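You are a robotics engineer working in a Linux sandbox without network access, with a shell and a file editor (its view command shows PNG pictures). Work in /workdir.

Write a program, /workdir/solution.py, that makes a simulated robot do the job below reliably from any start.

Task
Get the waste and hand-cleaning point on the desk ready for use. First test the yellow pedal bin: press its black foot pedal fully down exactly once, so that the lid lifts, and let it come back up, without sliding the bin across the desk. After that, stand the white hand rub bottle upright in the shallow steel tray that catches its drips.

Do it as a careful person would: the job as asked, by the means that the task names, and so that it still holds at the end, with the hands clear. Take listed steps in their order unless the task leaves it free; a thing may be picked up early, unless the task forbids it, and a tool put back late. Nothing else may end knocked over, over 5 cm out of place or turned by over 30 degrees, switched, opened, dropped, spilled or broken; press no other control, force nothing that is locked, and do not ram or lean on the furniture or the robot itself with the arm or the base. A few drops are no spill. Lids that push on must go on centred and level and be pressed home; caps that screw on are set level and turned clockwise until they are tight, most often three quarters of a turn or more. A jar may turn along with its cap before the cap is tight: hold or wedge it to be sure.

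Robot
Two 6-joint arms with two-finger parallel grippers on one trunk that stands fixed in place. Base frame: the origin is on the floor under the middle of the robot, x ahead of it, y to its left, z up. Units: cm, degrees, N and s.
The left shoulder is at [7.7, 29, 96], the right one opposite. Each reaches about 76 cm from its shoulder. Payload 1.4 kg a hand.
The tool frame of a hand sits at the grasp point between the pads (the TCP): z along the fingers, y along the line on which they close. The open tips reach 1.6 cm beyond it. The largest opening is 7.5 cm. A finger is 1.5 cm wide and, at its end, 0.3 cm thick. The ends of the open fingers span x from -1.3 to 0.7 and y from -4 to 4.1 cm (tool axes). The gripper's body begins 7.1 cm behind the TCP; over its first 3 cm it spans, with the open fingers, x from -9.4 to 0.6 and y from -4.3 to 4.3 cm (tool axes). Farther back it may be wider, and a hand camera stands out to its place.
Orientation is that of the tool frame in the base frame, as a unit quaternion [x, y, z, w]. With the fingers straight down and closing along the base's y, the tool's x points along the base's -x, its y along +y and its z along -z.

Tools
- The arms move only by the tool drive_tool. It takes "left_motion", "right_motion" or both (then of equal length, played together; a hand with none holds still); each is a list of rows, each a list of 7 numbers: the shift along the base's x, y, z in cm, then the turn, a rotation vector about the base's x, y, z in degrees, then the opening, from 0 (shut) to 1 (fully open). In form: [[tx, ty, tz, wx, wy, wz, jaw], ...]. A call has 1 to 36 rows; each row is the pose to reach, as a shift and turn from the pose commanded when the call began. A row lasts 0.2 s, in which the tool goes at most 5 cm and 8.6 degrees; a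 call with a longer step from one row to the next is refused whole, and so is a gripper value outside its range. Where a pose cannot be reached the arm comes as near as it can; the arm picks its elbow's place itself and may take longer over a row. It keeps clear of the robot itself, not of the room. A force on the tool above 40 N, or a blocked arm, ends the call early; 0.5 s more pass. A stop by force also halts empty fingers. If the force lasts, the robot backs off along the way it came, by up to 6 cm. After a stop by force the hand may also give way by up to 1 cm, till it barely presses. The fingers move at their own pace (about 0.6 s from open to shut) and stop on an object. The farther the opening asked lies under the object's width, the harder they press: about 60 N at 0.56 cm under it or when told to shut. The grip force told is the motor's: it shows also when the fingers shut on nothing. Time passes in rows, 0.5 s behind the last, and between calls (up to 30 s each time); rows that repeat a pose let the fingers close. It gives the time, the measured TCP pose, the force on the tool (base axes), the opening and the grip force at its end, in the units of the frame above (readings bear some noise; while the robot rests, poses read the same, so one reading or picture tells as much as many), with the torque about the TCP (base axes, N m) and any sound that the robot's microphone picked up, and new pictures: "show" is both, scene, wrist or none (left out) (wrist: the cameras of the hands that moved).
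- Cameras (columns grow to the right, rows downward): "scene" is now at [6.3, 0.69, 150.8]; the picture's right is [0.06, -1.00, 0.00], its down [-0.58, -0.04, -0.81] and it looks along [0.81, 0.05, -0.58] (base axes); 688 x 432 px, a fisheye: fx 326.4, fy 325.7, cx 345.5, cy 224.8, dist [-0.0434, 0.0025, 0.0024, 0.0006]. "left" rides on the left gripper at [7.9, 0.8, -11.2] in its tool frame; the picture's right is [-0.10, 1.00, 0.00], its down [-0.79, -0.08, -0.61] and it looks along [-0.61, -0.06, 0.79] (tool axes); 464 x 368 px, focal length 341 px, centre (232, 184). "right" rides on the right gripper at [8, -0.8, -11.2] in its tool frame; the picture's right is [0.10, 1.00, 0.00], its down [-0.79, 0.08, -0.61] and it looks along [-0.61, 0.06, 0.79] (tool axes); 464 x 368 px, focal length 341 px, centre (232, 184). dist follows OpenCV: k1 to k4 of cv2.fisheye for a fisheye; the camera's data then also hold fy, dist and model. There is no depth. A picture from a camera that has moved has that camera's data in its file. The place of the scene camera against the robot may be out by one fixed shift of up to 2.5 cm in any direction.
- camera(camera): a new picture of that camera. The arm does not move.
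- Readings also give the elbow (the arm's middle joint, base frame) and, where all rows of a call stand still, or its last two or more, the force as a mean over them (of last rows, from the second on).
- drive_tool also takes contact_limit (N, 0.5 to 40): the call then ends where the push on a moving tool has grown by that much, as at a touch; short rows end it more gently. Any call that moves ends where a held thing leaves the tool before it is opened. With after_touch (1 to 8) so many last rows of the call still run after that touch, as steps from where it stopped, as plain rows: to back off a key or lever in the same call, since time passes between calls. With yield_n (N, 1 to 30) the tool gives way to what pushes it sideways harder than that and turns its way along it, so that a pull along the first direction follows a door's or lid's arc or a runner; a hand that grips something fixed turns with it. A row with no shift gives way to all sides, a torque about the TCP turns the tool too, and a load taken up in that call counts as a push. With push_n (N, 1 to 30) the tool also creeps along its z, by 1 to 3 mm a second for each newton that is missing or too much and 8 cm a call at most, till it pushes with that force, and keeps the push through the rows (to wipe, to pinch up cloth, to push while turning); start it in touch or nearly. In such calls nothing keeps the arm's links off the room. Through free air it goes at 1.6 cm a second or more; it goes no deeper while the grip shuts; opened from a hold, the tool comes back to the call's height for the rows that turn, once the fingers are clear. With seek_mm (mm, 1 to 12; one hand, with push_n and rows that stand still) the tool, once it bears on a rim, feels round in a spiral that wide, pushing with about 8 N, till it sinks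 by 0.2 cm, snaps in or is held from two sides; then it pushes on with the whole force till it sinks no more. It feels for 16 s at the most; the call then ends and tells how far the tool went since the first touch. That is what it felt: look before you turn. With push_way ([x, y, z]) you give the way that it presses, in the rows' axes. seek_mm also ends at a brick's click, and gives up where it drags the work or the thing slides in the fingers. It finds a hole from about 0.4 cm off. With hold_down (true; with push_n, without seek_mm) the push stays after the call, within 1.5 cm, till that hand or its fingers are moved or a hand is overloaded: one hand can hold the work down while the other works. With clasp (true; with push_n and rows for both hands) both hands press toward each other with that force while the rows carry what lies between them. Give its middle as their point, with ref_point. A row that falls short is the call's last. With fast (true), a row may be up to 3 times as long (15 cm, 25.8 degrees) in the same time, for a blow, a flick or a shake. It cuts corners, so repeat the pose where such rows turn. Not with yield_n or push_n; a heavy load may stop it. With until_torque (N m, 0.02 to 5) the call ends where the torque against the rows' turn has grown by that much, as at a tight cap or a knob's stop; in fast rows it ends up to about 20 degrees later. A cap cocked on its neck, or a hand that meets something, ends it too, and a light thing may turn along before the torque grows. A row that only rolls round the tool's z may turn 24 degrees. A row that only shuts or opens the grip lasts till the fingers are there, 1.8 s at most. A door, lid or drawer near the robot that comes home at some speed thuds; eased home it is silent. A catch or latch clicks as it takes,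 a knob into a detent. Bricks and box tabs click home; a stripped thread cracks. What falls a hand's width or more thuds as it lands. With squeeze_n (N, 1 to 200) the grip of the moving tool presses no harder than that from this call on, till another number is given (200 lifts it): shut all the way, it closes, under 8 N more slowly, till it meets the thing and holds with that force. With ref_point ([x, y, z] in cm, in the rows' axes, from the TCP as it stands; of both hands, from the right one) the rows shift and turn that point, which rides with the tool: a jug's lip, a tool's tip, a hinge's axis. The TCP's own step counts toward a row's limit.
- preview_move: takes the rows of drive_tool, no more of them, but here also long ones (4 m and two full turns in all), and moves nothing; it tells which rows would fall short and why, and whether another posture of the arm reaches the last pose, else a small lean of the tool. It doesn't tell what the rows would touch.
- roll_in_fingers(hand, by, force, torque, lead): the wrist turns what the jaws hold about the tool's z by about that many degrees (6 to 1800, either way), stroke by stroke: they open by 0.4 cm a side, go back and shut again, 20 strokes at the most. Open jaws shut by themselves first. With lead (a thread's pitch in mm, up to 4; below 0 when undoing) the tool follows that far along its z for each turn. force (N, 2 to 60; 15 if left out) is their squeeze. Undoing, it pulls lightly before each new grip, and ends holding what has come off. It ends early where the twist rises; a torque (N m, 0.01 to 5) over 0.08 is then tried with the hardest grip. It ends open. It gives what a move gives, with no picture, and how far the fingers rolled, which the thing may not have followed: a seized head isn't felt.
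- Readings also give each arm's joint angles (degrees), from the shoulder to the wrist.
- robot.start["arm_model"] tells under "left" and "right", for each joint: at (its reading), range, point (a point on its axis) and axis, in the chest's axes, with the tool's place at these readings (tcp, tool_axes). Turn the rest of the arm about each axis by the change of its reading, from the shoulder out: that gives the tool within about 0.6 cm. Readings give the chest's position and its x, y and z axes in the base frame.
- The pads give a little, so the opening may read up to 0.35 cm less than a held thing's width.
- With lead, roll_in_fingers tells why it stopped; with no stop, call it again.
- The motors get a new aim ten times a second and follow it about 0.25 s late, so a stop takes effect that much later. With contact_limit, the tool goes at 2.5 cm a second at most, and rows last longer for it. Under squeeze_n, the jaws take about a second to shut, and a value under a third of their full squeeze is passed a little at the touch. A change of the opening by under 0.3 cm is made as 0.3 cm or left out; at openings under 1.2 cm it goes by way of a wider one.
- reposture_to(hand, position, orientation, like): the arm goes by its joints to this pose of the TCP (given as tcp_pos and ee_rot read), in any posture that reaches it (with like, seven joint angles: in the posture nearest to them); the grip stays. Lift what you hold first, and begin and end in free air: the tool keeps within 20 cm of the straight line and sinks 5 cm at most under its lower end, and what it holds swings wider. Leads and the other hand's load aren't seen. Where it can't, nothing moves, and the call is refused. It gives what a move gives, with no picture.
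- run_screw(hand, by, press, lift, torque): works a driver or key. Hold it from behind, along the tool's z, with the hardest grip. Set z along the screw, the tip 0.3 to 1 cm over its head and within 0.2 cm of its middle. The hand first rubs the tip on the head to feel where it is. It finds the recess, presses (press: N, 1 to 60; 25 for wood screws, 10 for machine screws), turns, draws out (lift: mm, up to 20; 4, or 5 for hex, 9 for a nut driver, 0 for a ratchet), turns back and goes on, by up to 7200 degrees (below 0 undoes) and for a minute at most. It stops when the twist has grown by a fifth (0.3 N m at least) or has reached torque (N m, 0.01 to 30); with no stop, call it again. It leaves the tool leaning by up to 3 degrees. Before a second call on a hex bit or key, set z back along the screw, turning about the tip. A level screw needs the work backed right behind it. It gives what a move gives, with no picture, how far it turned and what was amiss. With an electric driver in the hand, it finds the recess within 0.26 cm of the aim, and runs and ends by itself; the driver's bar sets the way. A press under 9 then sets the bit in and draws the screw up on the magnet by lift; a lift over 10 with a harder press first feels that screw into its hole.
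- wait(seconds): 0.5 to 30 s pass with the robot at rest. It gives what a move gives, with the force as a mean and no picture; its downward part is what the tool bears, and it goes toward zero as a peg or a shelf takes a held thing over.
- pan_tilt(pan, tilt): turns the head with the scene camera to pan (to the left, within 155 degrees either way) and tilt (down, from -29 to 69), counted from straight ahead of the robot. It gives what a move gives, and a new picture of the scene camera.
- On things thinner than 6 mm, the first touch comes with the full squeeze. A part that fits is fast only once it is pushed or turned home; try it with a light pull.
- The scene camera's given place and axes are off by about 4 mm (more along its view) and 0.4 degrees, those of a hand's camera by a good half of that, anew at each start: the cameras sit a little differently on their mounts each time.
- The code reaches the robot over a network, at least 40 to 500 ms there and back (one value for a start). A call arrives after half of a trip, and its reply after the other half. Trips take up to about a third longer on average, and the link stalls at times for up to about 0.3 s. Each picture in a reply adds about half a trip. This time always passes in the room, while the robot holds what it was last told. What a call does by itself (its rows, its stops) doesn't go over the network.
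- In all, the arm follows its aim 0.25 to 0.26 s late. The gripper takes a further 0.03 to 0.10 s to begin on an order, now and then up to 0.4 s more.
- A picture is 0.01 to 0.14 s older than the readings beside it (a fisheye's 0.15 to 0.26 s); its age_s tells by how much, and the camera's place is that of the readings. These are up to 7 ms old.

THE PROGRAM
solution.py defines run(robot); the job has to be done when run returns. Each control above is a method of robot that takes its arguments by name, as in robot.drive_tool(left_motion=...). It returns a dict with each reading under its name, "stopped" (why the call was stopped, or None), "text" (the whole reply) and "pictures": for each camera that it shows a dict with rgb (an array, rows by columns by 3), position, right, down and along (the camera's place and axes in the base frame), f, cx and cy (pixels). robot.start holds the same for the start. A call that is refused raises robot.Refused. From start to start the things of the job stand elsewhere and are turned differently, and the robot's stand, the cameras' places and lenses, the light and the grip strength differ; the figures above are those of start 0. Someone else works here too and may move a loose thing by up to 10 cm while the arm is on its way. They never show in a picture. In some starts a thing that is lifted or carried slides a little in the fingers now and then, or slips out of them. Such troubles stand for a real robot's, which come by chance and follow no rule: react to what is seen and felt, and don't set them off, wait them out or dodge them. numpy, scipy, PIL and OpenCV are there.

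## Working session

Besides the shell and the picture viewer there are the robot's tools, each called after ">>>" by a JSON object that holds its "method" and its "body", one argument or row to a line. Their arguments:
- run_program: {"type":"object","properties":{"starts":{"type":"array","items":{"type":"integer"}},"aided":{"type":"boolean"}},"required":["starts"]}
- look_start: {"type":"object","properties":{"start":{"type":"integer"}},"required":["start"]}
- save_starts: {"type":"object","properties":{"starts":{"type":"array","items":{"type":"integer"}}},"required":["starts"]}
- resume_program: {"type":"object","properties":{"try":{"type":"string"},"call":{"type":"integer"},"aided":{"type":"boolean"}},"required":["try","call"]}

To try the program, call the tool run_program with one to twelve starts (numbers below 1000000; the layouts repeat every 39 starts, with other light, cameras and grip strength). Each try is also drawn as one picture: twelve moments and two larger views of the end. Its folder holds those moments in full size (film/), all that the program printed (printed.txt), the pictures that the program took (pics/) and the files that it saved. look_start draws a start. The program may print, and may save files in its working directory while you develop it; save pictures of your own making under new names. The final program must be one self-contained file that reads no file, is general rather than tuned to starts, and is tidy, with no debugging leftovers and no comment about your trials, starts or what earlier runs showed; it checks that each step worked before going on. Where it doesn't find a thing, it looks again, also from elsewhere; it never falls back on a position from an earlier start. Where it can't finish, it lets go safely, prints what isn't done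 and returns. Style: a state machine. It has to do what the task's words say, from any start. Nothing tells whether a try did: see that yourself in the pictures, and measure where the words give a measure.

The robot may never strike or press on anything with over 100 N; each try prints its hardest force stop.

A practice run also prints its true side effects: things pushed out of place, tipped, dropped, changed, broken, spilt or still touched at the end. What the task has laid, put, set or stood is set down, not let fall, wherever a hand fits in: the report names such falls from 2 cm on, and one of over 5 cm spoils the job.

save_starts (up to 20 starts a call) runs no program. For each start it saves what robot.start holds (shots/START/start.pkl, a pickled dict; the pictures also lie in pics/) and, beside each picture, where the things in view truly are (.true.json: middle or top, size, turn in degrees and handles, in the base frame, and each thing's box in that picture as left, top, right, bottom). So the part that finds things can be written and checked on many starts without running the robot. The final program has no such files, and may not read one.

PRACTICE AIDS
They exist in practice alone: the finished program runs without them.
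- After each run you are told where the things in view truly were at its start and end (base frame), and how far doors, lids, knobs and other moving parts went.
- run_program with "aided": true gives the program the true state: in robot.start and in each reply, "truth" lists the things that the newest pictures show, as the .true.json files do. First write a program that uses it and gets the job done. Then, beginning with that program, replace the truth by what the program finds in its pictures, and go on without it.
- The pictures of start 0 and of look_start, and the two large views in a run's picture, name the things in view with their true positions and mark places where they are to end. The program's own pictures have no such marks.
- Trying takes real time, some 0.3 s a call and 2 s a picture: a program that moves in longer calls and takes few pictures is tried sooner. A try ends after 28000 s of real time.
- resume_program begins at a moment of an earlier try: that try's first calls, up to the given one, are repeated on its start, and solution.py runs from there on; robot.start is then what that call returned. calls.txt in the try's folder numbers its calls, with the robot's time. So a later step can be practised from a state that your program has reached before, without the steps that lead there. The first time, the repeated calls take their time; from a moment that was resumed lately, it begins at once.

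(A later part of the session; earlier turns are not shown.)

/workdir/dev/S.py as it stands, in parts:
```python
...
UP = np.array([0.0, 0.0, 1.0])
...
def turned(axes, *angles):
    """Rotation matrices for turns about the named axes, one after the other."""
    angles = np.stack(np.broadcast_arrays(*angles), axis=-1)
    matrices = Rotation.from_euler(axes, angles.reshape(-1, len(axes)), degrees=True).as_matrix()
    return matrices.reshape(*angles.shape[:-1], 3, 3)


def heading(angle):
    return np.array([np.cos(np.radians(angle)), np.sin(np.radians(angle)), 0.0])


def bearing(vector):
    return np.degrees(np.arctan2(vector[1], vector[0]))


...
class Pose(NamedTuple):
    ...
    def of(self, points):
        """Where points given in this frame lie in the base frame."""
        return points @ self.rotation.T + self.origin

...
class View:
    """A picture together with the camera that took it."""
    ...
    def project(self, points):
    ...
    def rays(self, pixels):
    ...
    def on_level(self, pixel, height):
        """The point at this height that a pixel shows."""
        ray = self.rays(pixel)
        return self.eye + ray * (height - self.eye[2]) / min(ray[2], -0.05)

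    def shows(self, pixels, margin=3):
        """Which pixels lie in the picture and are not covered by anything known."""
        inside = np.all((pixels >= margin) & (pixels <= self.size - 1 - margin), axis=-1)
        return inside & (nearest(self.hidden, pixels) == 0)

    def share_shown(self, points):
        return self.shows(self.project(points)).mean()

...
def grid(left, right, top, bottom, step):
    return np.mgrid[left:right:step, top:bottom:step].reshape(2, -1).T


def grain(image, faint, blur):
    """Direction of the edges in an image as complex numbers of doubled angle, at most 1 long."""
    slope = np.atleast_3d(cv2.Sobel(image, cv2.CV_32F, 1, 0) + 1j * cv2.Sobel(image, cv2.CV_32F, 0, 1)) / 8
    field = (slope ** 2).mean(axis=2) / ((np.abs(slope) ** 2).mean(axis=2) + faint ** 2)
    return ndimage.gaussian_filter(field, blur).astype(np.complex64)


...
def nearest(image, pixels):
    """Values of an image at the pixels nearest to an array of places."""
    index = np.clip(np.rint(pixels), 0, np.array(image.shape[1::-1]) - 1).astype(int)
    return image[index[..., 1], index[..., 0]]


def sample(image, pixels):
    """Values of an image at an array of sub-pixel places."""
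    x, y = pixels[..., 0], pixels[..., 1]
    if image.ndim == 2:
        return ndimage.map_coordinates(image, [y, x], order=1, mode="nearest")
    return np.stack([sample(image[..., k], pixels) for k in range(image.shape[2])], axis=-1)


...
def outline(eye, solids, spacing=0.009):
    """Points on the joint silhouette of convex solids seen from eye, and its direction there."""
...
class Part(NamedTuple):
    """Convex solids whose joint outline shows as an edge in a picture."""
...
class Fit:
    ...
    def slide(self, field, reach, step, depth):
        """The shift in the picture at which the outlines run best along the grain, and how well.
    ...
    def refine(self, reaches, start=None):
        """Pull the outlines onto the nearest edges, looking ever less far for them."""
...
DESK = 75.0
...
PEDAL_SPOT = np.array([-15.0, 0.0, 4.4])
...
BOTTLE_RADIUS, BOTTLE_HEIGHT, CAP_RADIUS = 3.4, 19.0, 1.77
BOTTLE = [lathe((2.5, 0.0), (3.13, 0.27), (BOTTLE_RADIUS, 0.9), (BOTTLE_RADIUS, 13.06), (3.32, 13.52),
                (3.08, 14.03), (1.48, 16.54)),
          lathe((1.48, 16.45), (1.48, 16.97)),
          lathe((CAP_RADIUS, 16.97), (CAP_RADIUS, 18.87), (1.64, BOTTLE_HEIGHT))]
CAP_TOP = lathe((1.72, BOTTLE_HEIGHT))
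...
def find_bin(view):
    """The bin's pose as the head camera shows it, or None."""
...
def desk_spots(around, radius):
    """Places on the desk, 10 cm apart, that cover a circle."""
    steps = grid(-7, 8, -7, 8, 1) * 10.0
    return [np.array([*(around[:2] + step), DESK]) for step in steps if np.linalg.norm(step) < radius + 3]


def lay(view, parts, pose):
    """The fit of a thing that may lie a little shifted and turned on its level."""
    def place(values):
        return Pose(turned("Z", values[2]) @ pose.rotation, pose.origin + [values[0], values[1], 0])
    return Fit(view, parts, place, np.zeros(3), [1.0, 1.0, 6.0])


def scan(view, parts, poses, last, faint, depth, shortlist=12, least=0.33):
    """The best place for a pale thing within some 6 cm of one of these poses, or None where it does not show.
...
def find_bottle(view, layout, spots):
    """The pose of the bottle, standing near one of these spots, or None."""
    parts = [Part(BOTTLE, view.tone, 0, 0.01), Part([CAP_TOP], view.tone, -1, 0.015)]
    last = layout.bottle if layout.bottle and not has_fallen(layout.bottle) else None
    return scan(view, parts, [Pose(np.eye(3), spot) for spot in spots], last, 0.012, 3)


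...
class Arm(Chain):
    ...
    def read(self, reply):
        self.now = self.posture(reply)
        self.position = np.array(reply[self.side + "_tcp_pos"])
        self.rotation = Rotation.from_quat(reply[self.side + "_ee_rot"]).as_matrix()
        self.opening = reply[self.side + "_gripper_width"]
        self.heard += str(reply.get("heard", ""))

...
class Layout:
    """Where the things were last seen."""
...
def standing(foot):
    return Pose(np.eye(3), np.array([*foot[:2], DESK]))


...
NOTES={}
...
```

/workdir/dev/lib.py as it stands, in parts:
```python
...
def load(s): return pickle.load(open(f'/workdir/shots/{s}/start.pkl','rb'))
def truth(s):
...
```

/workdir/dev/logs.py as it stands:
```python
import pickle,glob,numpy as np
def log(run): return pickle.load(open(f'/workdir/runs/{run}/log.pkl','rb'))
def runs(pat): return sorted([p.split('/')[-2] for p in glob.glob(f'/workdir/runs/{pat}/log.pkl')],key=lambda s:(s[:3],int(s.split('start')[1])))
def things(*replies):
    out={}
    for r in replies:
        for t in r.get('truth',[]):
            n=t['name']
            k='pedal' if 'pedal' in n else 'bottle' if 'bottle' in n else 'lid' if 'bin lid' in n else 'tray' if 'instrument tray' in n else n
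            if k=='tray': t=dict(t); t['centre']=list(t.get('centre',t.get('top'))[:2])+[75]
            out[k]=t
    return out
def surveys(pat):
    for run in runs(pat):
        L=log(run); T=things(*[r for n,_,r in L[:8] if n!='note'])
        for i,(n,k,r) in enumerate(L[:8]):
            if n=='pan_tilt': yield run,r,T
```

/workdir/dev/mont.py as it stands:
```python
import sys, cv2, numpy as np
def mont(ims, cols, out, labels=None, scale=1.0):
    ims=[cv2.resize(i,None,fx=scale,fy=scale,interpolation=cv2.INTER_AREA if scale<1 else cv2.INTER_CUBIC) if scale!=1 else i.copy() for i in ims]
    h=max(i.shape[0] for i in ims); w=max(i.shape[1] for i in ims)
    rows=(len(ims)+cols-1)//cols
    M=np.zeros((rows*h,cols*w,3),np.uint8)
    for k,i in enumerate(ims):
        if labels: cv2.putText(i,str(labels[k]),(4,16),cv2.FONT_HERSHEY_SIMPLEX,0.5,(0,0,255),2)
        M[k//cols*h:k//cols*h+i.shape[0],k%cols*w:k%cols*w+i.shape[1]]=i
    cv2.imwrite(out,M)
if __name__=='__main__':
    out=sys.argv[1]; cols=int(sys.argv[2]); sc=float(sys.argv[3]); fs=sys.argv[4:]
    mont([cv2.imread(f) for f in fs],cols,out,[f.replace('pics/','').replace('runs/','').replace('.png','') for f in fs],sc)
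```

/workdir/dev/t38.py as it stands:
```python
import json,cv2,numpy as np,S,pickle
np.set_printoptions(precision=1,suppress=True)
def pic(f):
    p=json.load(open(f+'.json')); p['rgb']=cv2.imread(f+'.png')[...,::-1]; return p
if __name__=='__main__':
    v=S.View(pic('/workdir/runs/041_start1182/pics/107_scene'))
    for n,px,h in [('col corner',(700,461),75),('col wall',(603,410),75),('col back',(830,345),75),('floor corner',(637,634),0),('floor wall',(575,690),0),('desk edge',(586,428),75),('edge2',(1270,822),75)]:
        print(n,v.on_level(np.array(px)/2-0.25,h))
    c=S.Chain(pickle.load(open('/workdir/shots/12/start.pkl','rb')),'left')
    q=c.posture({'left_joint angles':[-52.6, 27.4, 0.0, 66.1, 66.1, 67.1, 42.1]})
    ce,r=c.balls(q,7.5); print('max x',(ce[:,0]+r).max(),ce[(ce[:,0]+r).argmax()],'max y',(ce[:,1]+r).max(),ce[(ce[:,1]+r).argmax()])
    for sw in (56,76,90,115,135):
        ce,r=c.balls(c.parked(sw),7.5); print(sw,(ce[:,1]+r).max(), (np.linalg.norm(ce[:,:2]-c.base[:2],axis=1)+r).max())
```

View /workdir/view/z.png

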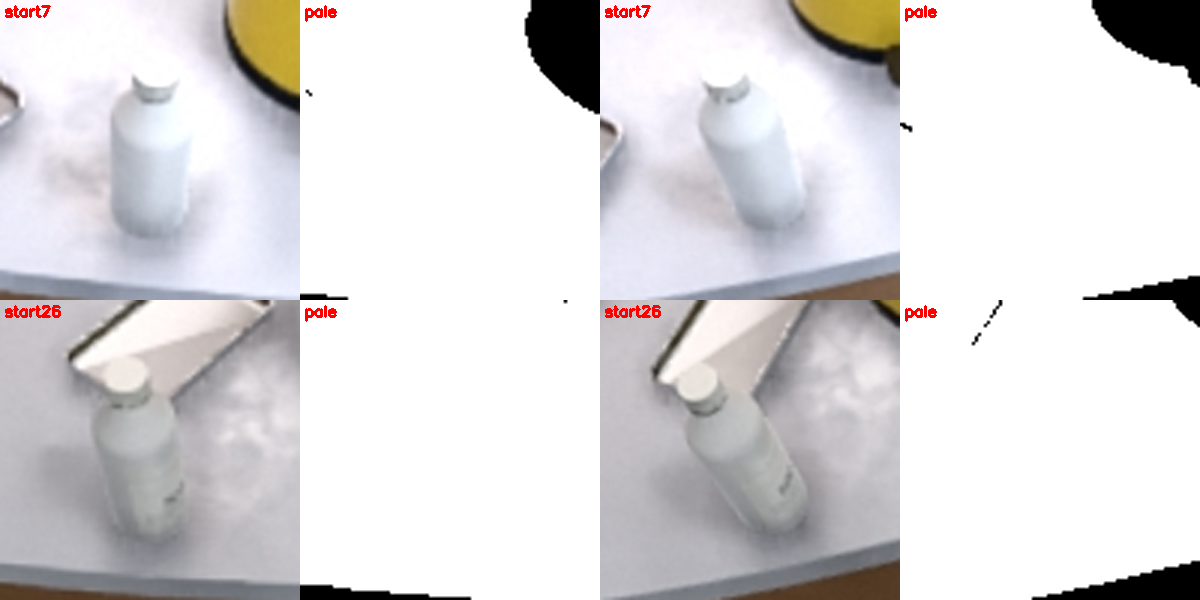

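```bash
cd /workdir/dev; cat > t43.py <<'E'
from t38 import pic; import S,pickle,glob,json,numpy as np,os
from lib import truth
from multiprocessing import Pool
def one(run):
    s=int(run.split('start')[-1])
    fs=[f[:-4] for f in sorted(glob.glob(run+'/pics/*_scene.png'))]
    first=next((f for f in fs if int(f[-9:-6])>=5),None)
    if not first: return None
    p=pic(first); b=S.find_bin(S.View(p))
    if b is None: return None
    sh=(S.DESK-b.origin[2])*S.UP
    hand=[f for f in sorted(glob.glob(run+'/pics/*.png')) if 'scene' not in f and '/000_' not in f]
    n0=int(hand[0].split('/')[-1][:3]) if hand else 0
    others=[pic(f) for f in fs if 5<int(f[-9:-6])<n0-3]
    uniq=[p]
    for q in others:
        if not any(np.allclose(u['along'],q['along'],atol=.02) for u in uniq): uniq.append(q)
    whole=os.path.basename(run)[:3] in('015','016','017','018','019','025','032','040','041') and s not in(92,1155,1182)
    return dict(start=s,run=run,pics=uniq,last=pic(fs[-1]) if whole else None,shift=sh,bin=tuple(b._replace(origin=b.origin+sh)))
R={}
for run in sorted(glob.glob('/workdir/runs/0*')):
    k=os.path.basename(run)[:3]; s=int(run.split('start')[-1])
    if k>='012' and k!='042' and (s not in R or k in('015','016','017','018','019','025','032','040','041')): R[s]=run
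with Pool(2) as P: D=[d for d in P.map(one,R.values()) if d]
print(len(R),len(D),sum(d['last'] is not None for d in D),[d['start'] for d in D if len(d['pics'])>1]); pickle.dump(D,open('stand.pkl','wb'))
print([s for s in range(39) if 'bottle' not in truth(s)],[s for s in range(39) if 'tray' not in truth(s)])
E
time python3 t43.py
```

```text
144 144 103 [115, 1138, 1157, 1161, 7, 26, 1168]
[] [0, 5, 12, 14, 24, 30, 36]
real	1m23.844s
user	2m42.736s
sys	0m0.803s
```

```bash
cd /workdir/dev && cat > t44.py <<'E'
# features of candidates for the standing bottle
import S,pickle,numpy as np
from S import *
from lib import truth
from multiprocessing import Pool
def cands(view,spots):
    parts = [Part(BOTTLE, view.tone, 0, 0.01), Part([CAP_TOP], view.tone, -1, 0.015)]
    out={}
    for name,parts in dict(cur=parts,anysign=[parts[0],Part([CAP_TOP], view.tone, 0, 0.012)],body=parts[:1]).items():
        scan(view,parts,[Pose(np.eye(3),s) for s in spots],None,0.012,3)
        out[name]=[(sc,p.origin) for sc,p in S.NOTES['scan']['fits']]
    return out
def one(d):
    b=Pose(*d['bin']); spots=desk_spots(b.of(PEDAL_SPOT),60)
    T=truth(d['start']%39); t=np.array(T['bottle']['centre'])
    res={}
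    for name,c in cands(View(d['pics'][0],d['shift']),spots).items():
        e=[np.linalg.norm((o-t)[:2]) for s,o in c]
        res[name]=(max([s for (s,o),x in zip(c,e) if x<3.2],default=0),max([s for (s,o),x in zip(c,e) if x>=3.2],default=0))
    return d['start'],res
if __name__=='__main__':
    D=pickle.load(open('stand.pkl','rb'))
    with Pool(2) as P: R=P.map(one,D)
    for name in R[0][1]:
        print(name,'low true',[(s,round(r[name][0],2).item() if r[name][0] else 0) for s,r in sorted(R,key=lambda x:x[1][name][0])[:12]])
        print('   high false',[(s,round(r[name][1],2).item()) for s,r in sorted(R,key=lambda x:-x[1][name][1])[:8]],'median true',np.median([r[name][0] for s,r in R]).round(2))
E
time python3 t44.py
```

```text
cur low true [(1138, 0.16), (7, 0.2), (26, 0.25), (1168, 0.28), (1157, 0.3), (115, 0.31), (108, 0.34), (114, 0.34), (1122, 0.35), (1129, 0.35), (1161, 0.36), (104, 0.37)]
   high false [(1151, 0.31), (1190, 0.3), (97, 0.29), (1162, 0.29), (24, 0.28), (91, 0.28), (81, 0.28), (1171, 0.28)] median true 0.58
anysign low true [(1138, 0.22), (7, 0.22), (26, 0.26), (1157, 0.28), (1168, 0.3), (115, 0.34), (114, 0.35), (108, 0.36), (1122, 0.37), (104, 0.38), (1161, 0.39), (1129, 0.41)]
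   high false [(91, 0.32), (1151, 0.31), (1183, 0.31), (1190, 0.3), (97, 0.29), (81, 0.28), (1126, 0.28), (1171, 0.28)] median true 0.58
body low true [(1157, 0), (26, 0), (104, 0.23), (1177, 0.26), (1138, 0.32), (1161, 0.33), (7, 0.33), (35, 0.35), (1152, 0.36), (114, 0.37), (115, 0.37), (1168, 0.37)]
   high false [(91, 0.43), (1162, 0.41), (1183, 0.39), (98, 0.39), (116, 0.39), (1190, 0.39), (1159, 0.38), (81, 0.38)] median true 0.54
real	1m33.116s
user	3m2.275s
sys	0m0.806s
```

```bash
cd /workdir/dev && cat > t45.py <<'E'
import S,pickle,numpy as np,cv2
from S import *
from lib import truth
from mont import mont
D={d['start']:d for d in pickle.load(open('stand.pkl','rb'))}
ims=[];labs=[]
for s,good in [(k,1) for k in (1138,7,26,1168,1157,115,108,114)]+[(k,0) for k in (1151,1190,97,1162,24,91)]:
    d=D[s]; view=View(d['pics'][0],d['shift']); b=Pose(*d['bin']); t=np.array(truth(s%39)['bottle']['centre'])
    find_bottle(view,Layout(),desk_spots(b.of(PEDAL_SPOT),60))
    sc,p=max([f for f in S.NOTES['scan']['fits'] if (np.linalg.norm((f[1].origin-t)[:2])<3.2)==good],key=lambda f:f[0])
    x,y=view.project(p.of(9.5*UP)).astype(int); im=np.pad(view.rgb[...,::-1].astype(np.uint8),[(40,40),(40,40),(0,0)])[y+4:y+76,x+12:x+68]
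    im=cv2.resize(im,None,fx=3,fy=3,interpolation=cv2.INTER_CUBIC); im2=im.copy()
    for sol in (BOTTLE,[CAP_TOP]):
        for u in view.project(outline(view.eye,[p.of(k) for k in sol])[0]): cv2.circle(im2,tuple(((u-[x-28,y-36]+.5)*3).astype(int).tolist()),1,(0,0,255),-1)
    ims+=[im,im2]; labs+=[s,'%.2f'%sc]
    if not good: print(s,p.origin.round(),b.origin.round())
mont(ims,8,'/workdir/view/z.png',labs)
E
python3 t45.py
```

```text
1151 [62. 24. 75.] [ 82. -18.  75.]
1190 [60. 24. 75.] [ 80. -19.  75.]
97 [  5. -51.  75.] [ 67. -25.  75.]
1162 [72.  1. 75.] [ 79. -18.  75.]
24 [ 19. -69.  75.] [ 80. -28.  75.]
91 [  5. -47.  75.] [ 70. -24.  75.]
```

View /workdir/view/z.png

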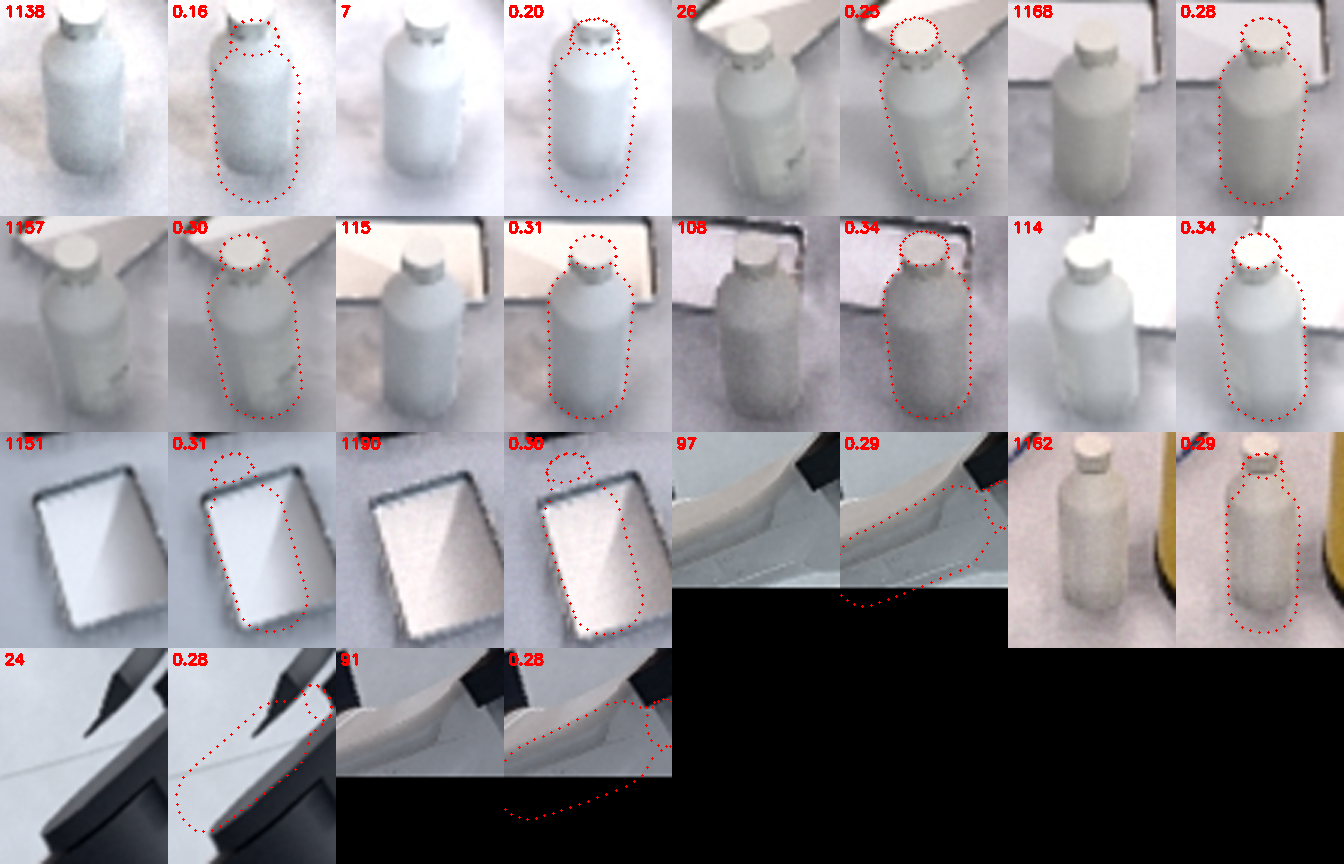

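```bash
cd /workdir/dev && cat > t46.py <<'E'
import S,pickle,numpy as np
from S import *
from lib import truth
from multiprocessing import Pool
PROF=np.array([(0.3,19),(1.77,17.5),(2.5,14.9),(3.4,10),(3.4,4)])
def cands(view,spots):
    parts = [Part(BOTTLE, view.tone, 0, 0.01), Part([CAP_TOP], view.tone, -1, 0.015)]
    coarse=grain(view.tone,.012,1.2); F={f:grain(view.tone,f,0.7) for f in (.012,.007,.004)}; solid=BOTTLE[0]
    def slid(pose,reach,step):
        middle = pose.of(solid.mean(axis=0)); scale=view.focal[0] / np.linalg.norm(middle - view.eye)
        shift, score = lay(view, parts, pose).slide(coarse, step*int(reach*scale/step), step, 3)
        pose = pose._replace(origin=pose.origin + view.on_level(view.project(middle) + shift, middle[2]) - middle)
        return score, min(view.share_shown(pose.of(solid)) / 0.7, 1.0), pose
    hits=[slid(standing(s),6,2) for s in spots if view.shows(view.project(s+8*UP),0)]
    hits=[slid(p,2.5,1) for _,_,p in sorted(hits,key=lambda h:-h[0]*h[1])[:12]]
    out=[]
    for c,w,p in hits:
        fit=lay(view,parts,p).refine((3,2,2)); p=fit.pose
        ways=np.array([heading(bearing(view.eye-p.origin)+a) for a in (-35,0,35)])
        pts=p.origin+PROF[:,0,None,None]*ways+PROF[:,1,None,None]*UP
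        out.append(dict(o=p.origin,c=c,w=w,sh=fit.shares,f=[fit.slide(x,0,1,3)[1] for x in F.values()],tone=sample(view.tone,view.project(pts)).mean(-1)))
    return out
def one(job):
    name,p,sh,b,t=job
    C=cands(View(p,sh),desk_spots(Pose(*b).of(PEDAL_SPOT),60))
    if isinstance(t,str): t=max(C,key=lambda c:c['f'][0]*c['sh'].mean()**.5*c['w'])['o']
    for c in C: c['err']=99 if t is None else np.linalg.norm((c['o']-t)[:2])
    return name,C
if __name__=='__main__':
    D=pickle.load(open('stand.pkl','rb')); J=[]
    for d in D:
        t=np.array(truth(d['start']%39)['bottle']['centre']); tp=np.array(truth(d['start']%39)['pedal']['centre']) if 'pedal' in truth(d['start']%39) else None
        t=t+(Pose(*d['bin']).of(PEDAL_SPOT)-tp if tp is not None else 0)
        J+=[('%d.%d'%(d['start'],i),p,d['shift'],d['bin'],t) for i,p in enumerate(d['pics'])]
        if d['last']: J.append(('%d.end'%d['start'],d['last'],d['shift'],d['bin'],'best'))
    for d in pickle.load(open('fallen.pkl','rb')): J+=[('F%s.%d'%(d['run'],i),p,d['shift'],d['bin'],None) for i,p in enumerate(d['new'])]
    with Pool(2) as P: pickle.dump(P.map(one,J,8),open('cands.pkl','wb'))
E
time python3 t46.py; cat > t47.py <<'E'
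import pickle,numpy as np
np.set_printoptions(precision=2,suppress=True,linewidth=170)
R=pickle.load(open('cands.pkl','rb'))
def steps(c): t=c['tone']; return np.array([t[0]-t[1],t[2]-t[1],t[2]-t[3],t[3]-t[4]])
base=lambda c,k=0:c['w']*c['f'][k]*c['sh'].mean()**.5
T=[max([c for c in C if c['err']<1.6],key=base,default=None) for n,C in R if n[0]!='F']
print('missing',[n for (n,C),t in zip(R,T) if t is None]); T=[t for t in T if t]
print(np.percentile([steps(c).mean(1) for c in T],[0,1,5,50,95,100],axis=0))
def ev(name,f):
    tr=[(max([f(c) for c in C if c['err']<1.6],default=0),n) for n,C in R if n[0]!='F']
    fa=[(max([f(c) for c in C if c['err']>=3.5],default=0),n) for n,C in R]
    print(name,'med %.2f'%np.median([x for x,_ in tr]),'| true',*['%s:%.2f'%(n,x) for x,n in sorted(tr)[:7]],'| false',*['%s:%.2f'%(n,x) for x,n in sorted(fa)[::-1][:4]])
if __name__=='__main__':
    for k in range(3): ev('base%d'%k,lambda c:base(c,k))
    lit=lambda c,s=.05:np.clip(steps(c)[:3]/s,-1,1).mean()
    for k in range(2):
        for w in (.2,.4): ev('lit%d %.1f'%(k,w),lambda c:base(c,k)+w*lit(c))
    lm=lambda c,s=.05:np.clip(steps(c)[:3].mean(1).min()/s,-1,1)
    for k in range(2): ev('min%d'%k,lambda c:base(c,k)*(1+.5*lm(c)))
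E
python3 t47.py
```

```text
missing ['115.0', '1138.2', '7.0', '7.1']
[[-0.17 -0.04  0.07  0.03]
 [ 0.23  0.12  0.09  0.04]
 [ 0.26  0.13  0.1   0.05]
 [ 0.37  0.21  0.13  0.09]
 [ 0.45  0.28  0.17  0.17]
 [ 0.55  0.34  0.2   0.2 ]]
base0 med 0.53 | true 1138.2:0.00 115.0:0.00 7.0:0.00 7.1:0.00 7.2:0.14 26.0:0.27 1168.0:0.28 | false F041_start1182.2:0.32 1151.0:0.31 1190.0:0.30 F035_start13.0:0.30
base1 med 0.56 | true 1138.2:0.00 115.0:0.00 7.0:0.00 7.1:0.00 7.2:0.15 26.0:0.29 1157.0:0.32 | false 1151.0:0.34 F041_start1182.2:0.33 1190.0:0.32 1171.0:0.32
base2 med 0.57 | true 1138.2:0.00 115.0:0.00 7.0:0.00 7.1:0.00 7.2:0.16 26.0:0.31 1157.0:0.33 | false 1151.0:0.34 1171.0:0.33 1190.0:0.33 F041_start1182.2:0.33
lit0 0.2 med 0.73 | true 1138.2:0.00 115.0:0.00 7.0:0.00 7.1:0.00 7.2:0.08 26.0:0.47 1168.0:0.48 | false 1190.0:0.43 1151.0:0.43 1173.end:0.40 98.0:0.40
lit0 0.4 med 0.93 | true 1138.2:0.00 115.0:0.00 7.0:0.00 7.1:0.00 7.2:0.03 26.0:0.67 1168.0:0.68 | false 1190.0:0.57 1173.end:0.55 1151.0:0.55 98.0:0.53
lit1 0.2 med 0.76 | true 1138.2:0.00 115.0:0.00 7.0:0.00 7.1:0.00 7.2:0.10 26.0:0.49 1157.0:0.52 | false 1190.0:0.46 1151.0:0.45 1173.end:0.42 8.0:0.41
lit1 0.4 med 0.96 | true 1138.2:0.00 115.0:0.00 7.0:0.00 7.1:0.00 7.2:0.04 26.0:0.69 1157.0:0.72 | false 1190.0:0.59 1151.0:0.57 1173.end:0.57 98.0:0.54
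min0 med 0.80 | true 1138.2:0.00 115.0:0.00 7.0:0.00 7.1:0.00 7.2:0.07 26.0:0.40 1168.0:0.42 | false 1151.0:0.45 1190.0:0.39 F037_start7.2:0.36 98.0:0.32
min1 med 0.84 | true 1138.2:0.00 115.0:0.00 7.0:0.00 7.1:0.00 7.2:0.08 26.0:0.44 1157.0:0.48 | false 1151.0:0.48 1190.0:0.42 F037_start7.2:0.39 88.end:0.37
real	1m40.501s
user	3m14.256s
sys	0m4.476s
```

```bash
cd /workdir/dev && cat > t48.py <<'E'
import S,pickle,numpy as np,time
from S import *
import t46
from lib import truth
from multiprocessing import Pool
SH=np.array([(-0.7,19,.16),(0.5,19,.16),(1.77,17.5,-.21),(2.5,14.9,0),(3.4,11,-.12),(3.4,7.5,-.17),(3.4,4,-.22)])
def shading(view,feet):
    ways=turned('Z',bearing((view.eye-feet).T)[:,None]+[-40,0,40])[...,None,:,0]
    px=view.project(feet[:,None,None]+ways*SH[:,:1]+SH[:,1:2]*UP)
    t=nearest(view.tone,px).mean(-1); t=t-t.mean((1,2),keepdims=True); e=SH[:,2]-SH[:,2].mean()
    return 2*(t*e).mean((1,2))/((t**2).mean((1,2))+(e**2).mean())*(nearest(view.is_pale,px)&view.shows(px)).mean((1,2))
def cands(view,spots):
    parts = [Part(BOTTLE, view.tone, 0, 0.01), Part([CAP_TOP], view.tone, -1, 0.015)]
    F={f:grain(view.tone,f,0.7) for f in (.012,.007)}
    hits=[]
    for s in spots:
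        feet=s+np.pad(grid(-5,5,-5,5,.5),[(0,0),(0,1)]); m=shading(view,feet); hits.append((m.max(),standing(feet[m.argmax()])))
    out=[]
    for c,p0 in sorted(hits,key=lambda h:-h[0])[:8]:
        fit=lay(view,parts,p0).refine((3,2,2)); p=fit.pose
        out.append(dict(o=p.origin,o0=p0.origin,c=c,c2=shading(view,p.origin[None])[0],w=min(view.share_shown(p.of(BOTTLE[0])) / 0.7, 1.0),sh=fit.shares,f=[fit.slide(x,0,1,3)[1] for x in F.values()]))
    return out
t46.cands=cands
def jobs():
    D=pickle.load(open('stand.pkl','rb')); J=[]
    for d in D:
        t=np.array(truth(d['start']%39)['bottle']['centre']); tp=np.array(truth(d['start']%39)['pedal']['centre']) if 'pedal' in truth(d['start']%39) else None
        t=t+(Pose(*d['bin']).of(PEDAL_SPOT)-tp if tp is not None else 0)
        J+=[('%d.%d'%(d['start'],i),p,d['shift'],d['bin'],t) for i,p in enumerate(d['pics'])]
        if d['last']: J.append(('%d.end'%d['start'],d['last'],d['shift'],d['bin'],END['%d.end'%d['start']]))
    for d in pickle.load(open('fallen.pkl','rb')): J+=[('F%s.%d'%(d['run'],i),p,d['shift'],d['bin'],None) for i,p in enumerate(d['new'])]
    return J
END={n:min(C,key=lambda c:c['err'])['o'] for n,C in pickle.load(open('cands.pkl','rb')) if 'end' in n}
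if __name__=='__main__':
    with Pool(2) as P: pickle.dump(P.map(t46.one,jobs(),8),open('cands2.pkl','wb'))
E
time python3 t48.py; cat > t49.py <<'E'
import pickle,numpy as np
R=pickle.load(open('cands2.pkl','rb'))
base=lambda c,k=0:c['w']*c['f'][k]*c['sh'].mean()**.5
def ev(name,f):
    tr=[(max([f(c) for c in C if c['err']<1.9],default=0),n) for n,C in R if n[0]!='F']
    fa=[(max([f(c) for c in C if c['err']>=2.6],default=0),n) for n,C in R]
    print(name,'med %.2f'%np.median([x for x,_ in tr]),'| true',*['%s:%.2f'%(n,x) for x,n in sorted(tr)[:7]],'| false',*['%s:%.2f'%(n,x) for x,n in sorted(fa)[::-1][:4]])
ev('base',base); ev('c',lambda c:c['c']); ev('c2',lambda c:c['c2'])
ev('base*c2',lambda c:base(c)*c['c2']); ev('base*c^2',lambda c:base(c)*c['c']**2); ev('base*c^4',lambda c:base(c)*c['c']**4); ev('base1*c^4',lambda c:base(c,1)*c['c']**4); ev('base+c2',lambda c:base(c)+c['c2']); ev('base+c',lambda c:base(c)+c['c'])
print(np.bincount([next((i for i,c in enumerate(C) if c['err']<1.9),9) for n,C in R if n[0]!='F']))
E
python3 t49.py
```

```text
base med 0.53 | true 1139.0:0.07 1141.0:0.09 47.0:0.10 7.3:0.12 1178.0:0.12 1185.0:0.13 1141.end:0.15 | false 1134.end:0.25 F032_start1155.3:0.24 F038_start33.1:0.23 1173.end:0.22
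c med 0.93 | true 67.0:0.82 7.3:0.83 7.1:0.83 106.0:0.84 7.2:0.84 1180.0:0.86 7.0:0.86 | false 18.0:0.90 1163.0:0.90 110.0:0.90 1163.end:0.90
c2 med 0.90 | true 106.0:0.79 1120.0:0.80 7.1:0.80 7.0:0.81 1138.0:0.81 67.0:0.81 1176.end:0.82 | false 110.end:0.89 11.0:0.88 97.0:0.88 86.0:0.88
base*c2 med 0.48 | true 1139.0:0.06 1141.0:0.08 47.0:0.09 1141.end:0.09 7.3:0.10 1178.0:0.11 1185.0:0.12 | false F038_start33.1:0.17 1134.end:0.17 1173.end:0.16 1131.end:0.15
base*c^2 med 0.45 | true 1139.0:0.06 1141.0:0.07 7.3:0.08 47.0:0.09 1178.0:0.10 1168.1:0.10 1185.0:0.11 | false 110.0:0.14 F038_start33.1:0.13 1124.0:0.13 1131.end:0.12
base*c^4 med 0.39 | true 1139.0:0.05 7.3:0.05 1141.0:0.06 47.0:0.07 1168.1:0.08 1178.0:0.09 1185.0:0.09 | false 110.0:0.11 1124.0:0.10 110.end:0.08 1124.end:0.08
base1*c^4 med 0.41 | true 1139.0:0.05 1141.0:0.07 7.3:0.07 47.0:0.08 1178.0:0.10 1168.1:0.10 1185.0:0.10 | false 110.0:0.12 1124.0:0.10 110.end:0.10 1124.end:0.09
base+c2 med 1.44 | true 7.3:0.95 1141.end:0.97 1139.0:0.97 1141.0:0.98 47.0:1.01 1163.end:1.01 7.2:1.03 | false 110.end:1.03 1124.end:1.02 1124.0:0.99 F038_start33.1:0.97
base+c med 1.45 | true 7.3:0.95 1141.0:0.99 1139.0:0.99 47.0:1.01 1168.1:1.04 1178.0:1.05 7.2:1.05 | false 110.0:1.07 1124.0:1.04 110.end:1.02 1124.end:1.01
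[250   5   3   1   1]
real	0m56.698s
user	1m49.397s
sys	0m2.487s
```

```bash
cd /workdir/dev && python3 - <<'E'
s=open('t48.py').read()
s=s.replace('''    for c,p0 in sorted(hits,key=lambda h:-h[0])[:8]:
''','''    coarse=grain(view.tone,.012,1.2)
    for c,p0 in sorted(hits,key=lambda h:-h[0])[:12]:
        middle = p0.of(8*UP); scale=view.focal[0] / np.linalg.norm(middle - view.eye)
        shift, score = lay(view, parts, p0).slide(coarse, int(1.3*scale), 1, 3)
        p0 = p0._replace(origin=p0.origin + view.on_level(view.project(middle) + shift, middle[2]) - middle)
''').replace('[-40,0,40]','[-55,0,55]').replace('(-0.7,19,.16),(0.5,19,.16)','(-1.0,19,.16),(0.9,19,.16)')
open('t48.py','w').write(s)
E
python3 t48.py; python3 t49.py
```

```text
base med 0.53 | true 115.0:0.00 7.0:0.00 7.1:0.00 7.2:0.14 1138.2:0.19 26.0:0.27 1168.0:0.28 | false 1174.end:0.28 F038_start6.0:0.26 1145.0:0.26 41.0:0.26
c med 0.90 | true 115.0:0.00 7.0:0.00 7.1:0.00 106.0:0.76 7.3:0.77 7.2:0.78 1120.0:0.79 | false 1129.0:0.86 1168.0:0.86 1175.0:0.85 1157.0:0.85
c2 med 0.87 | true 115.0:0.00 7.0:0.00 7.1:0.00 1138.2:0.25 7.2:0.66 7.3:0.70 106.0:0.75 | false 83.0:0.84 1159.end:0.84 1159.0:0.84 1175.0:0.83
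base*c2 med 0.47 | true 115.0:0.00 7.0:0.00 7.1:0.00 1138.2:0.05 7.2:0.09 1168.0:0.25 26.0:0.25 | false 1174.end:0.19 1170.end:0.17 F038_start6.0:0.17 1135.end:0.16
base*c^2 med 0.43 | true 115.0:0.00 7.0:0.00 7.1:0.00 7.2:0.09 1138.2:0.15 26.0:0.23 1168.0:0.23 | false 1174.end:0.16 110.0:0.14 1170.end:0.13 1124.0:0.13
base*c^4 med 0.34 | true 115.0:0.00 7.0:0.00 7.1:0.00 7.2:0.05 1138.2:0.11 7.3:0.16 115.1:0.18 | false 110.0:0.10 1174.end:0.09 1124.0:0.08 1170.end:0.07
base1*c^4 med 0.36 | true 115.0:0.00 7.0:0.00 7.1:0.00 7.2:0.06 1138.2:0.13 7.3:0.18 115.1:0.19 | false 110.0:0.11 1174.end:0.09 1124.0:0.08 110.end:0.08
base+c2 med 1.41 | true 115.0:0.00 7.0:0.00 7.1:0.00 1138.2:0.45 7.2:0.80 1138.0:1.12 115.1:1.13 | false 110.0:0.99 1174.end:0.97 1170.end:0.96 1124.0:0.95
base+c med 1.42 | true 115.0:0.00 7.0:0.00 7.1:0.00 7.2:0.92 1138.2:1.06 1168.0:1.19 115.1:1.19 | false 110.0:1.04 1174.end:1.03 1124.0:0.99 1170.end:0.98
[254   2   1   0   0   0   0   0   0   3]
```

```bash
cd /workdir/dev && cat > t50.py <<'E'
from t48 import *
from mont import mont
np.set_printoptions(precision=2,suppress=True)
J={j[0]:j for j in jobs()}; ims=[];labs=[]
print(np.percentile([j[2][2] for j in J.values()],[0,5,50,95,100]))
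for n in ('7.0','7.2','1138.2','115.0'):
    _,p,sh,b,t=J[n]; view=View(p,sh); t=standing(t).origin
    feet=t+np.pad(grid(-5,5,-5,5,.25),[(0,0),(0,1)]); m=shading(view,feet); p=standing(feet[m.argmax()])
    parts = [Part(BOTTLE, view.tone, 0, 0.01), Part([CAP_TOP], view.tone, -1, 0.015)]
    fit=lay(view,parts,p).refine((3,2,2))
    print(n,sh,p.origin-t,m.max(),fit.pose.origin-t,fit.shares,fit.slide(grain(view.tone,.012,.7),0,1,3)[1],lay(view,parts,p).slide(grain(view.tone,.012,1.2),5,1,3))
    x,y=view.project(p.of(9.5*UP)).astype(int); im=np.pad(view.rgb[...,::-1].astype(np.uint8),[(40,40),(40,40),(0,0)])[y+2:y+78,x+20:x+60]
    im=cv2.resize(im,None,fx=4,fy=4,interpolation=cv2.INTER_CUBIC); im2=im.copy()
    for sol in (BOTTLE,[CAP_TOP]):
        for u in view.project(outline(view.eye,[fit.pose.of(k) for k in sol])[0]): cv2.circle(im2,tuple(((u-[x-20,y-38]+.5)*4).astype(int).tolist()),1,(0,0,255),-1)
    ims+=[im,im2]; labs+=[n,'']
mont(ims,8,'/workdir/view/z.png',labs)
E
python3 t50.py
```

```text
[-2.15 -1.62 -0.92 -0.12  0.81]
7.0 [-0.   -0.   -0.23] [-0.25  0.5   0.  ] 0.7968351572071166 [-0.15 -0.07  0.  ] [0.63 0.4 ] 0.34721728012976355 (array([2, 5]), np.float64(0.34915590120644824))
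7.2 [-0.   -0.   -0.23] [0.5  0.25 0.  ] 0.8065468239520474 [ 0.59 -0.16  0.  ] [0.53 0.4 ] 0.29291220061307366 (array([4, 5]), np.float64(0.3172377026393925))
1138.2 [-0.   -0.   -0.12] [0.  0.5 0. ] 0.8739799752597929 [0.21 0.02 0.  ] [0.69 0.6 ] 0.3993763423374196 (array([4, 5]), np.float64(0.34949481185741044))
115.0 [-0.   -0.   -0.07] [-0.5   0.25  0.  ] 0.8994156799587752 [-0.43 -0.11  0.  ] [0.81 0.4 ] 0.3965971428707872 (array([2, 5]), np.float64(0.31415575801573253))
```

View /workdir/view/z.png

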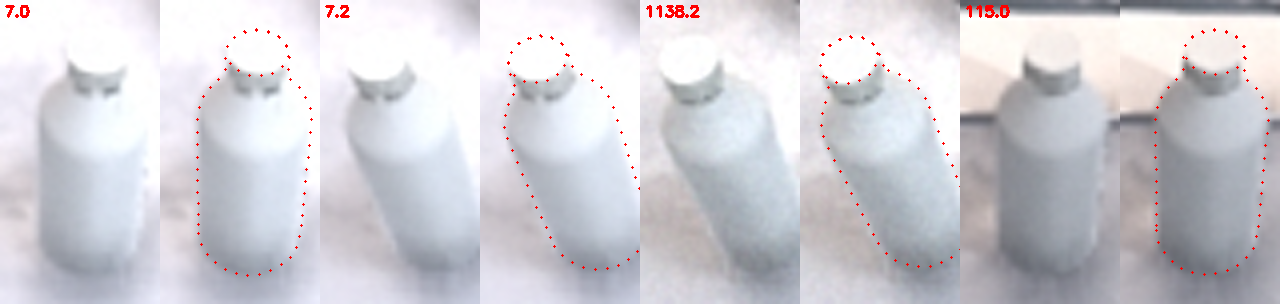

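```bash
cd /workdir/dev && python3 - <<'E'
s=open('t48.py').read()
a=s.index("        middle = p0.of(8*UP)"); b=s.index("        fit=lay(view,parts,p0)")
s=s[:a]+s[b:]
s=s.replace("for c,p0 in sorted(hits,key=lambda h:-h[0])[:12]:","for (c,p0),side in product(sorted(hits,key=lambda h:-h[0])[:8],(0,-.7,.7)):\n        p0=standing(p0.origin+side*heading(bearing(view.eye-p0.origin)+90))")
s=s.replace("dict(o=p.origin,","dict(side=side,o=p.origin,")
open('t48.py','w').write(s)
E
python3 t48.py; cat >> t49.py <<'E'
ev('side0 base*c2',lambda c:base(c)*c['c2']*(c['side']==0)); ev('base1*c2',lambda c:base(c,1)*c['c2']); ev('base1*c2^2',lambda c:base(c,1)*max(c['c2'],0)**2); ev('f1*c2^2',lambda c:c['w']*c['f'][1]*max(c['c2'],0)**2)
E
python3 t49.py | tail -6
```

```text
base+c med 1.43 | true 7.2:0.98 7.0:1.03 7.1:1.10 115.1:1.18 1138.2:1.19 26.0:1.19 1168.0:1.20 | false 110.0:1.01 1170.end:1.00 1131.end:0.99 110.end:0.97
[257   0   0   2   0   0   1]
side0 base*c2 med 0.46 | true 7.2:0.15 7.0:0.18 7.1:0.22 26.0:0.24 1168.0:0.25 115.1:0.26 1138.2:0.26 | false 1170.end:0.16 1131.end:0.16 1173.end:0.15 1185.end:0.15
base1*c2 med 0.49 | true 7.2:0.18 7.0:0.19 7.1:0.26 26.0:0.28 115.1:0.28 1138.2:0.30 1168.0:0.30 | false 1170.end:0.20 1131.end:0.18 1134.end:0.18 1151.0:0.17
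base1*c2^2 med 0.43 | true 7.2:0.14 7.0:0.14 7.1:0.19 115.1:0.22 1138.0:0.23 1138.2:0.24 26.0:0.25 | false 1170.end:0.15 1131.end:0.14 1132.end:0.12 1134.end:0.12
f1*c2^2 med 0.48 | true 7.2:0.19 7.0:0.19 7.1:0.25 1138.0:0.28 115.1:0.29 1138.2:0.29 7.3:0.30 | false 110.end:0.22 1170.end:0.22 1131.end:0.21 1132.end:0.19
```

```bash
cd /workdir/dev; cat > t51.py <<'E'
import S,pickle,numpy as np,time,cv2,sys
from S import *
from multiprocessing import Pool
from mont import mont
def level(view,px,h):
    r=view.rays(px); return view.eye+r*(h-view.eye[2])/np.minimum(r[...,2:],-0.05)
def one(job):
    d,i=job; t0=time.time()
    view,old=View(d['new'][i],d['shift']),View(d['old'],d['shift'])
    px=np.stack(np.meshgrid(*map(np.arange,view.size)),-1)
    was=sample(old.tone,old.project(level(view,px,DESK+1)))
    coarse,fine=(grain(view.tone,.012,b)-grain(was,.012,b) for b in (1.2,.7))
    dg=grain(view.tone-was,.012,.7); raw=grain(view.tone,.012,.7)
    parts=[Part(BOTTLE,view.tone,0,.01)]; solid=BOTTLE[0]
    spots=desk_spots(Pose(*d['tray']).origin,30); hits=[]
    for pose in [Pose(a,s+BOTTLE_RADIUS*UP-9*a[:,2]) for a in turned('ZY',range(0,360,6),90) for s in spots]:
        middle=pose.of(solid.mean(0)); pixel,scale=view.project(middle),view.focal[0]/np.linalg.norm(middle-view.eye)
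        if view.shows(pixel):
            shift,score=lay(view,parts,pose).slide(coarse,2*int(3*scale),2,3)
            hits.append((score,pose._replace(origin=pose.origin+view.on_level(pixel+shift,middle[2])-middle)))
    C=[]
    diff=(view.tone-was); diff=np.abs(diff-np.median(diff,axis=(0,1))).mean(-1)
    for c,p in sorted(hits,key=lambda h:-h[0])[:40]:
        f=lay(view,parts,p).refine((3,2,2)); p=f.pose
        ax=view.project(p.of(np.arange(1,19,1.)[:,None]*UP))
        C.append(dict(p=tuple(p),c=c,sh=f.shares[0],g=f.slide(fine,0,1,3)[1],raw=f.slide(raw,0,1,3)[1],dg=f.slide(dg,0,1,3)[1],ch=np.minimum(sample(diff,ax)/.06,1).mean(),err=99 if d['truth'] is None else np.linalg.norm(p.of(9.5*UP)-d['truth'])))
    return d['run'][:3]+'_'+d['run'][9:]+'.%d'%i,C,time.time()-t0
if __name__=='__main__':
    D=pickle.load(open('fallen.pkl','rb'))
    J=[(d,i) for d in D for i in ((0,3) if len(d['new'])>1 else (0,))]
    with Pool(2) as P: R=P.map(one,J,1)
    pickle.dump(R,open('fall_c.pkl','wb')); print(np.mean([r[2] for r in R]))
E
time python3 t51.py; cat > t52.py <<'E'
from t51 import *
D=pickle.load(open('fallen.pkl','rb')); J=[(d,i) for d in D for i in ((0,3) if len(d['new'])>1 else (0,))]; R=pickle.load(open('fall_c.pkl','rb'))
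f=eval('lambda c:'+sys.argv[1]); ims=[];labs=[]
for (d,i),(n,C,_) in zip(J,R):
    b=max(C,key=f); p=Pose(*b['p']); o=max([f(c) for c in C if np.linalg.norm(Pose(*c['p']).of(18*UP)-p.of(18*UP))>3],default=0)
    print('%s %.2f/%.2f e%.1f'%(n,f(b),o,b['err']),end=' | ')
    if i: continue
    view=View(d['new'][i],d['shift']); x,y=view.project(p.of(9.5*UP)).astype(int); im=np.pad(view.rgb[...,::-1].astype(np.uint8),[(50,50),(50,50),(0,0)])[y+12:y+88,x+6:x+94]
    im=cv2.resize(im,None,fx=2,fy=2,interpolation=cv2.INTER_CUBIC)
    for u in view.project(outline(view.eye,[p.of(k) for k in BOTTLE])[0]): cv2.circle(im,tuple(((u-[x-44,y-38]+.5)*2).astype(int).tolist()),1,(0,0,255),-1)
    ims.append(im); labs.append(n)
mont(ims,8,'/workdir/view/z.png',labs)
E
python3 t52.py "c['g']*c['sh']**.5"
```

```text
4.8569585435530716
034_0.0 0.66/0.53 e0.4 | 035_2.0 0.77/0.50 e0.3 | 035_3.0 0.11/0.10 e99.0 | 035_5.0 0.45/0.33 e0.7 | 035_7.0 0.32/0.25 e0.8 | 035_13.0 0.60/0.37 e0.2 | 035_16.0 0.58/0.41 e3.5 | 035_16.3 0.60/0.43 e3.9 | 035_19.0 0.15/0.13 e93.4 | 035_24.0 0.79/0.48 e0.4 | 035_26.0 0.62/0.32 e1.4 | 035_29.0 0.24/0.20 e5.0 | 035_35.0 0.43/0.37 e0.1 | 036_13.0 0.60/0.38 e0.1 | 036_13.3 0.63/0.39 e0.2 | 036_24.0 0.79/0.49 e0.3 | 036_24.3 0.80/0.49 e0.4 | 037_2.0 0.18/0.16 e93.0 | 037_2.3 0.28/0.23 e96.8 | 037_5.0 0.46/0.27 e1.4 | 037_5.3 0.47/0.24 e0.6 | 037_7.0 0.46/0.29 e0.7 | 037_7.3 0.38/0.23 e0.2 | 037_8.0 0.70/0.47 e0.3 | 037_8.3 0.68/0.48 e0.5 | 037_11.0 0.70/0.46 e0.2 | 037_11.3 0.79/0.42 e0.2 | 037_17.0 0.64/0.44 e0.3 | 037_17.3 0.42/0.29 e0.7 | 037_26.0 0.58/0.32 e1.4 | 037_26.3 0.60/0.32 e1.4 | 037_29.0 0.35/0.22 e1.0 | 037_29.3 0.33/0.27 e0.8 | 038_6.0 0.50/0.46 e1.2 | 038_6.3 0.47/0.38 e1.5 | 038_12.0 0.44/0.31 e0.4 | 038_12.3 0.38/0.23 e0.6 | 038_18.0 0.54/0.39 e0.4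 | 038_18.3 0.45/0.37 e0.4 | 038_24.0 0.72/0.44 e0.3 | 038_24.3 0.89/0.50 e0.1 | 038_25.0 0.55/0.40 e0.2 | 038_25.3 0.63/0.40 e0.4 | 038_33.0 0.23/0.18 e104.2 | 038_33.3 0.21/0.16 e104.6 | 039_33.0 0.78/0.61 e2.2 | 039_33.3 0.73/0.58 e1.9 | 041_1182.0 0.32/0.23 e1.6 | 041_1182.3 0.25/0.24 e0.7 | 032_1155.0 0.57/0.40 e99.0 | 032_1155.3 0.63/0.43 e99.0 | 
real	2m6.353s
user	4m5.363s
sys	0m1.460s
```

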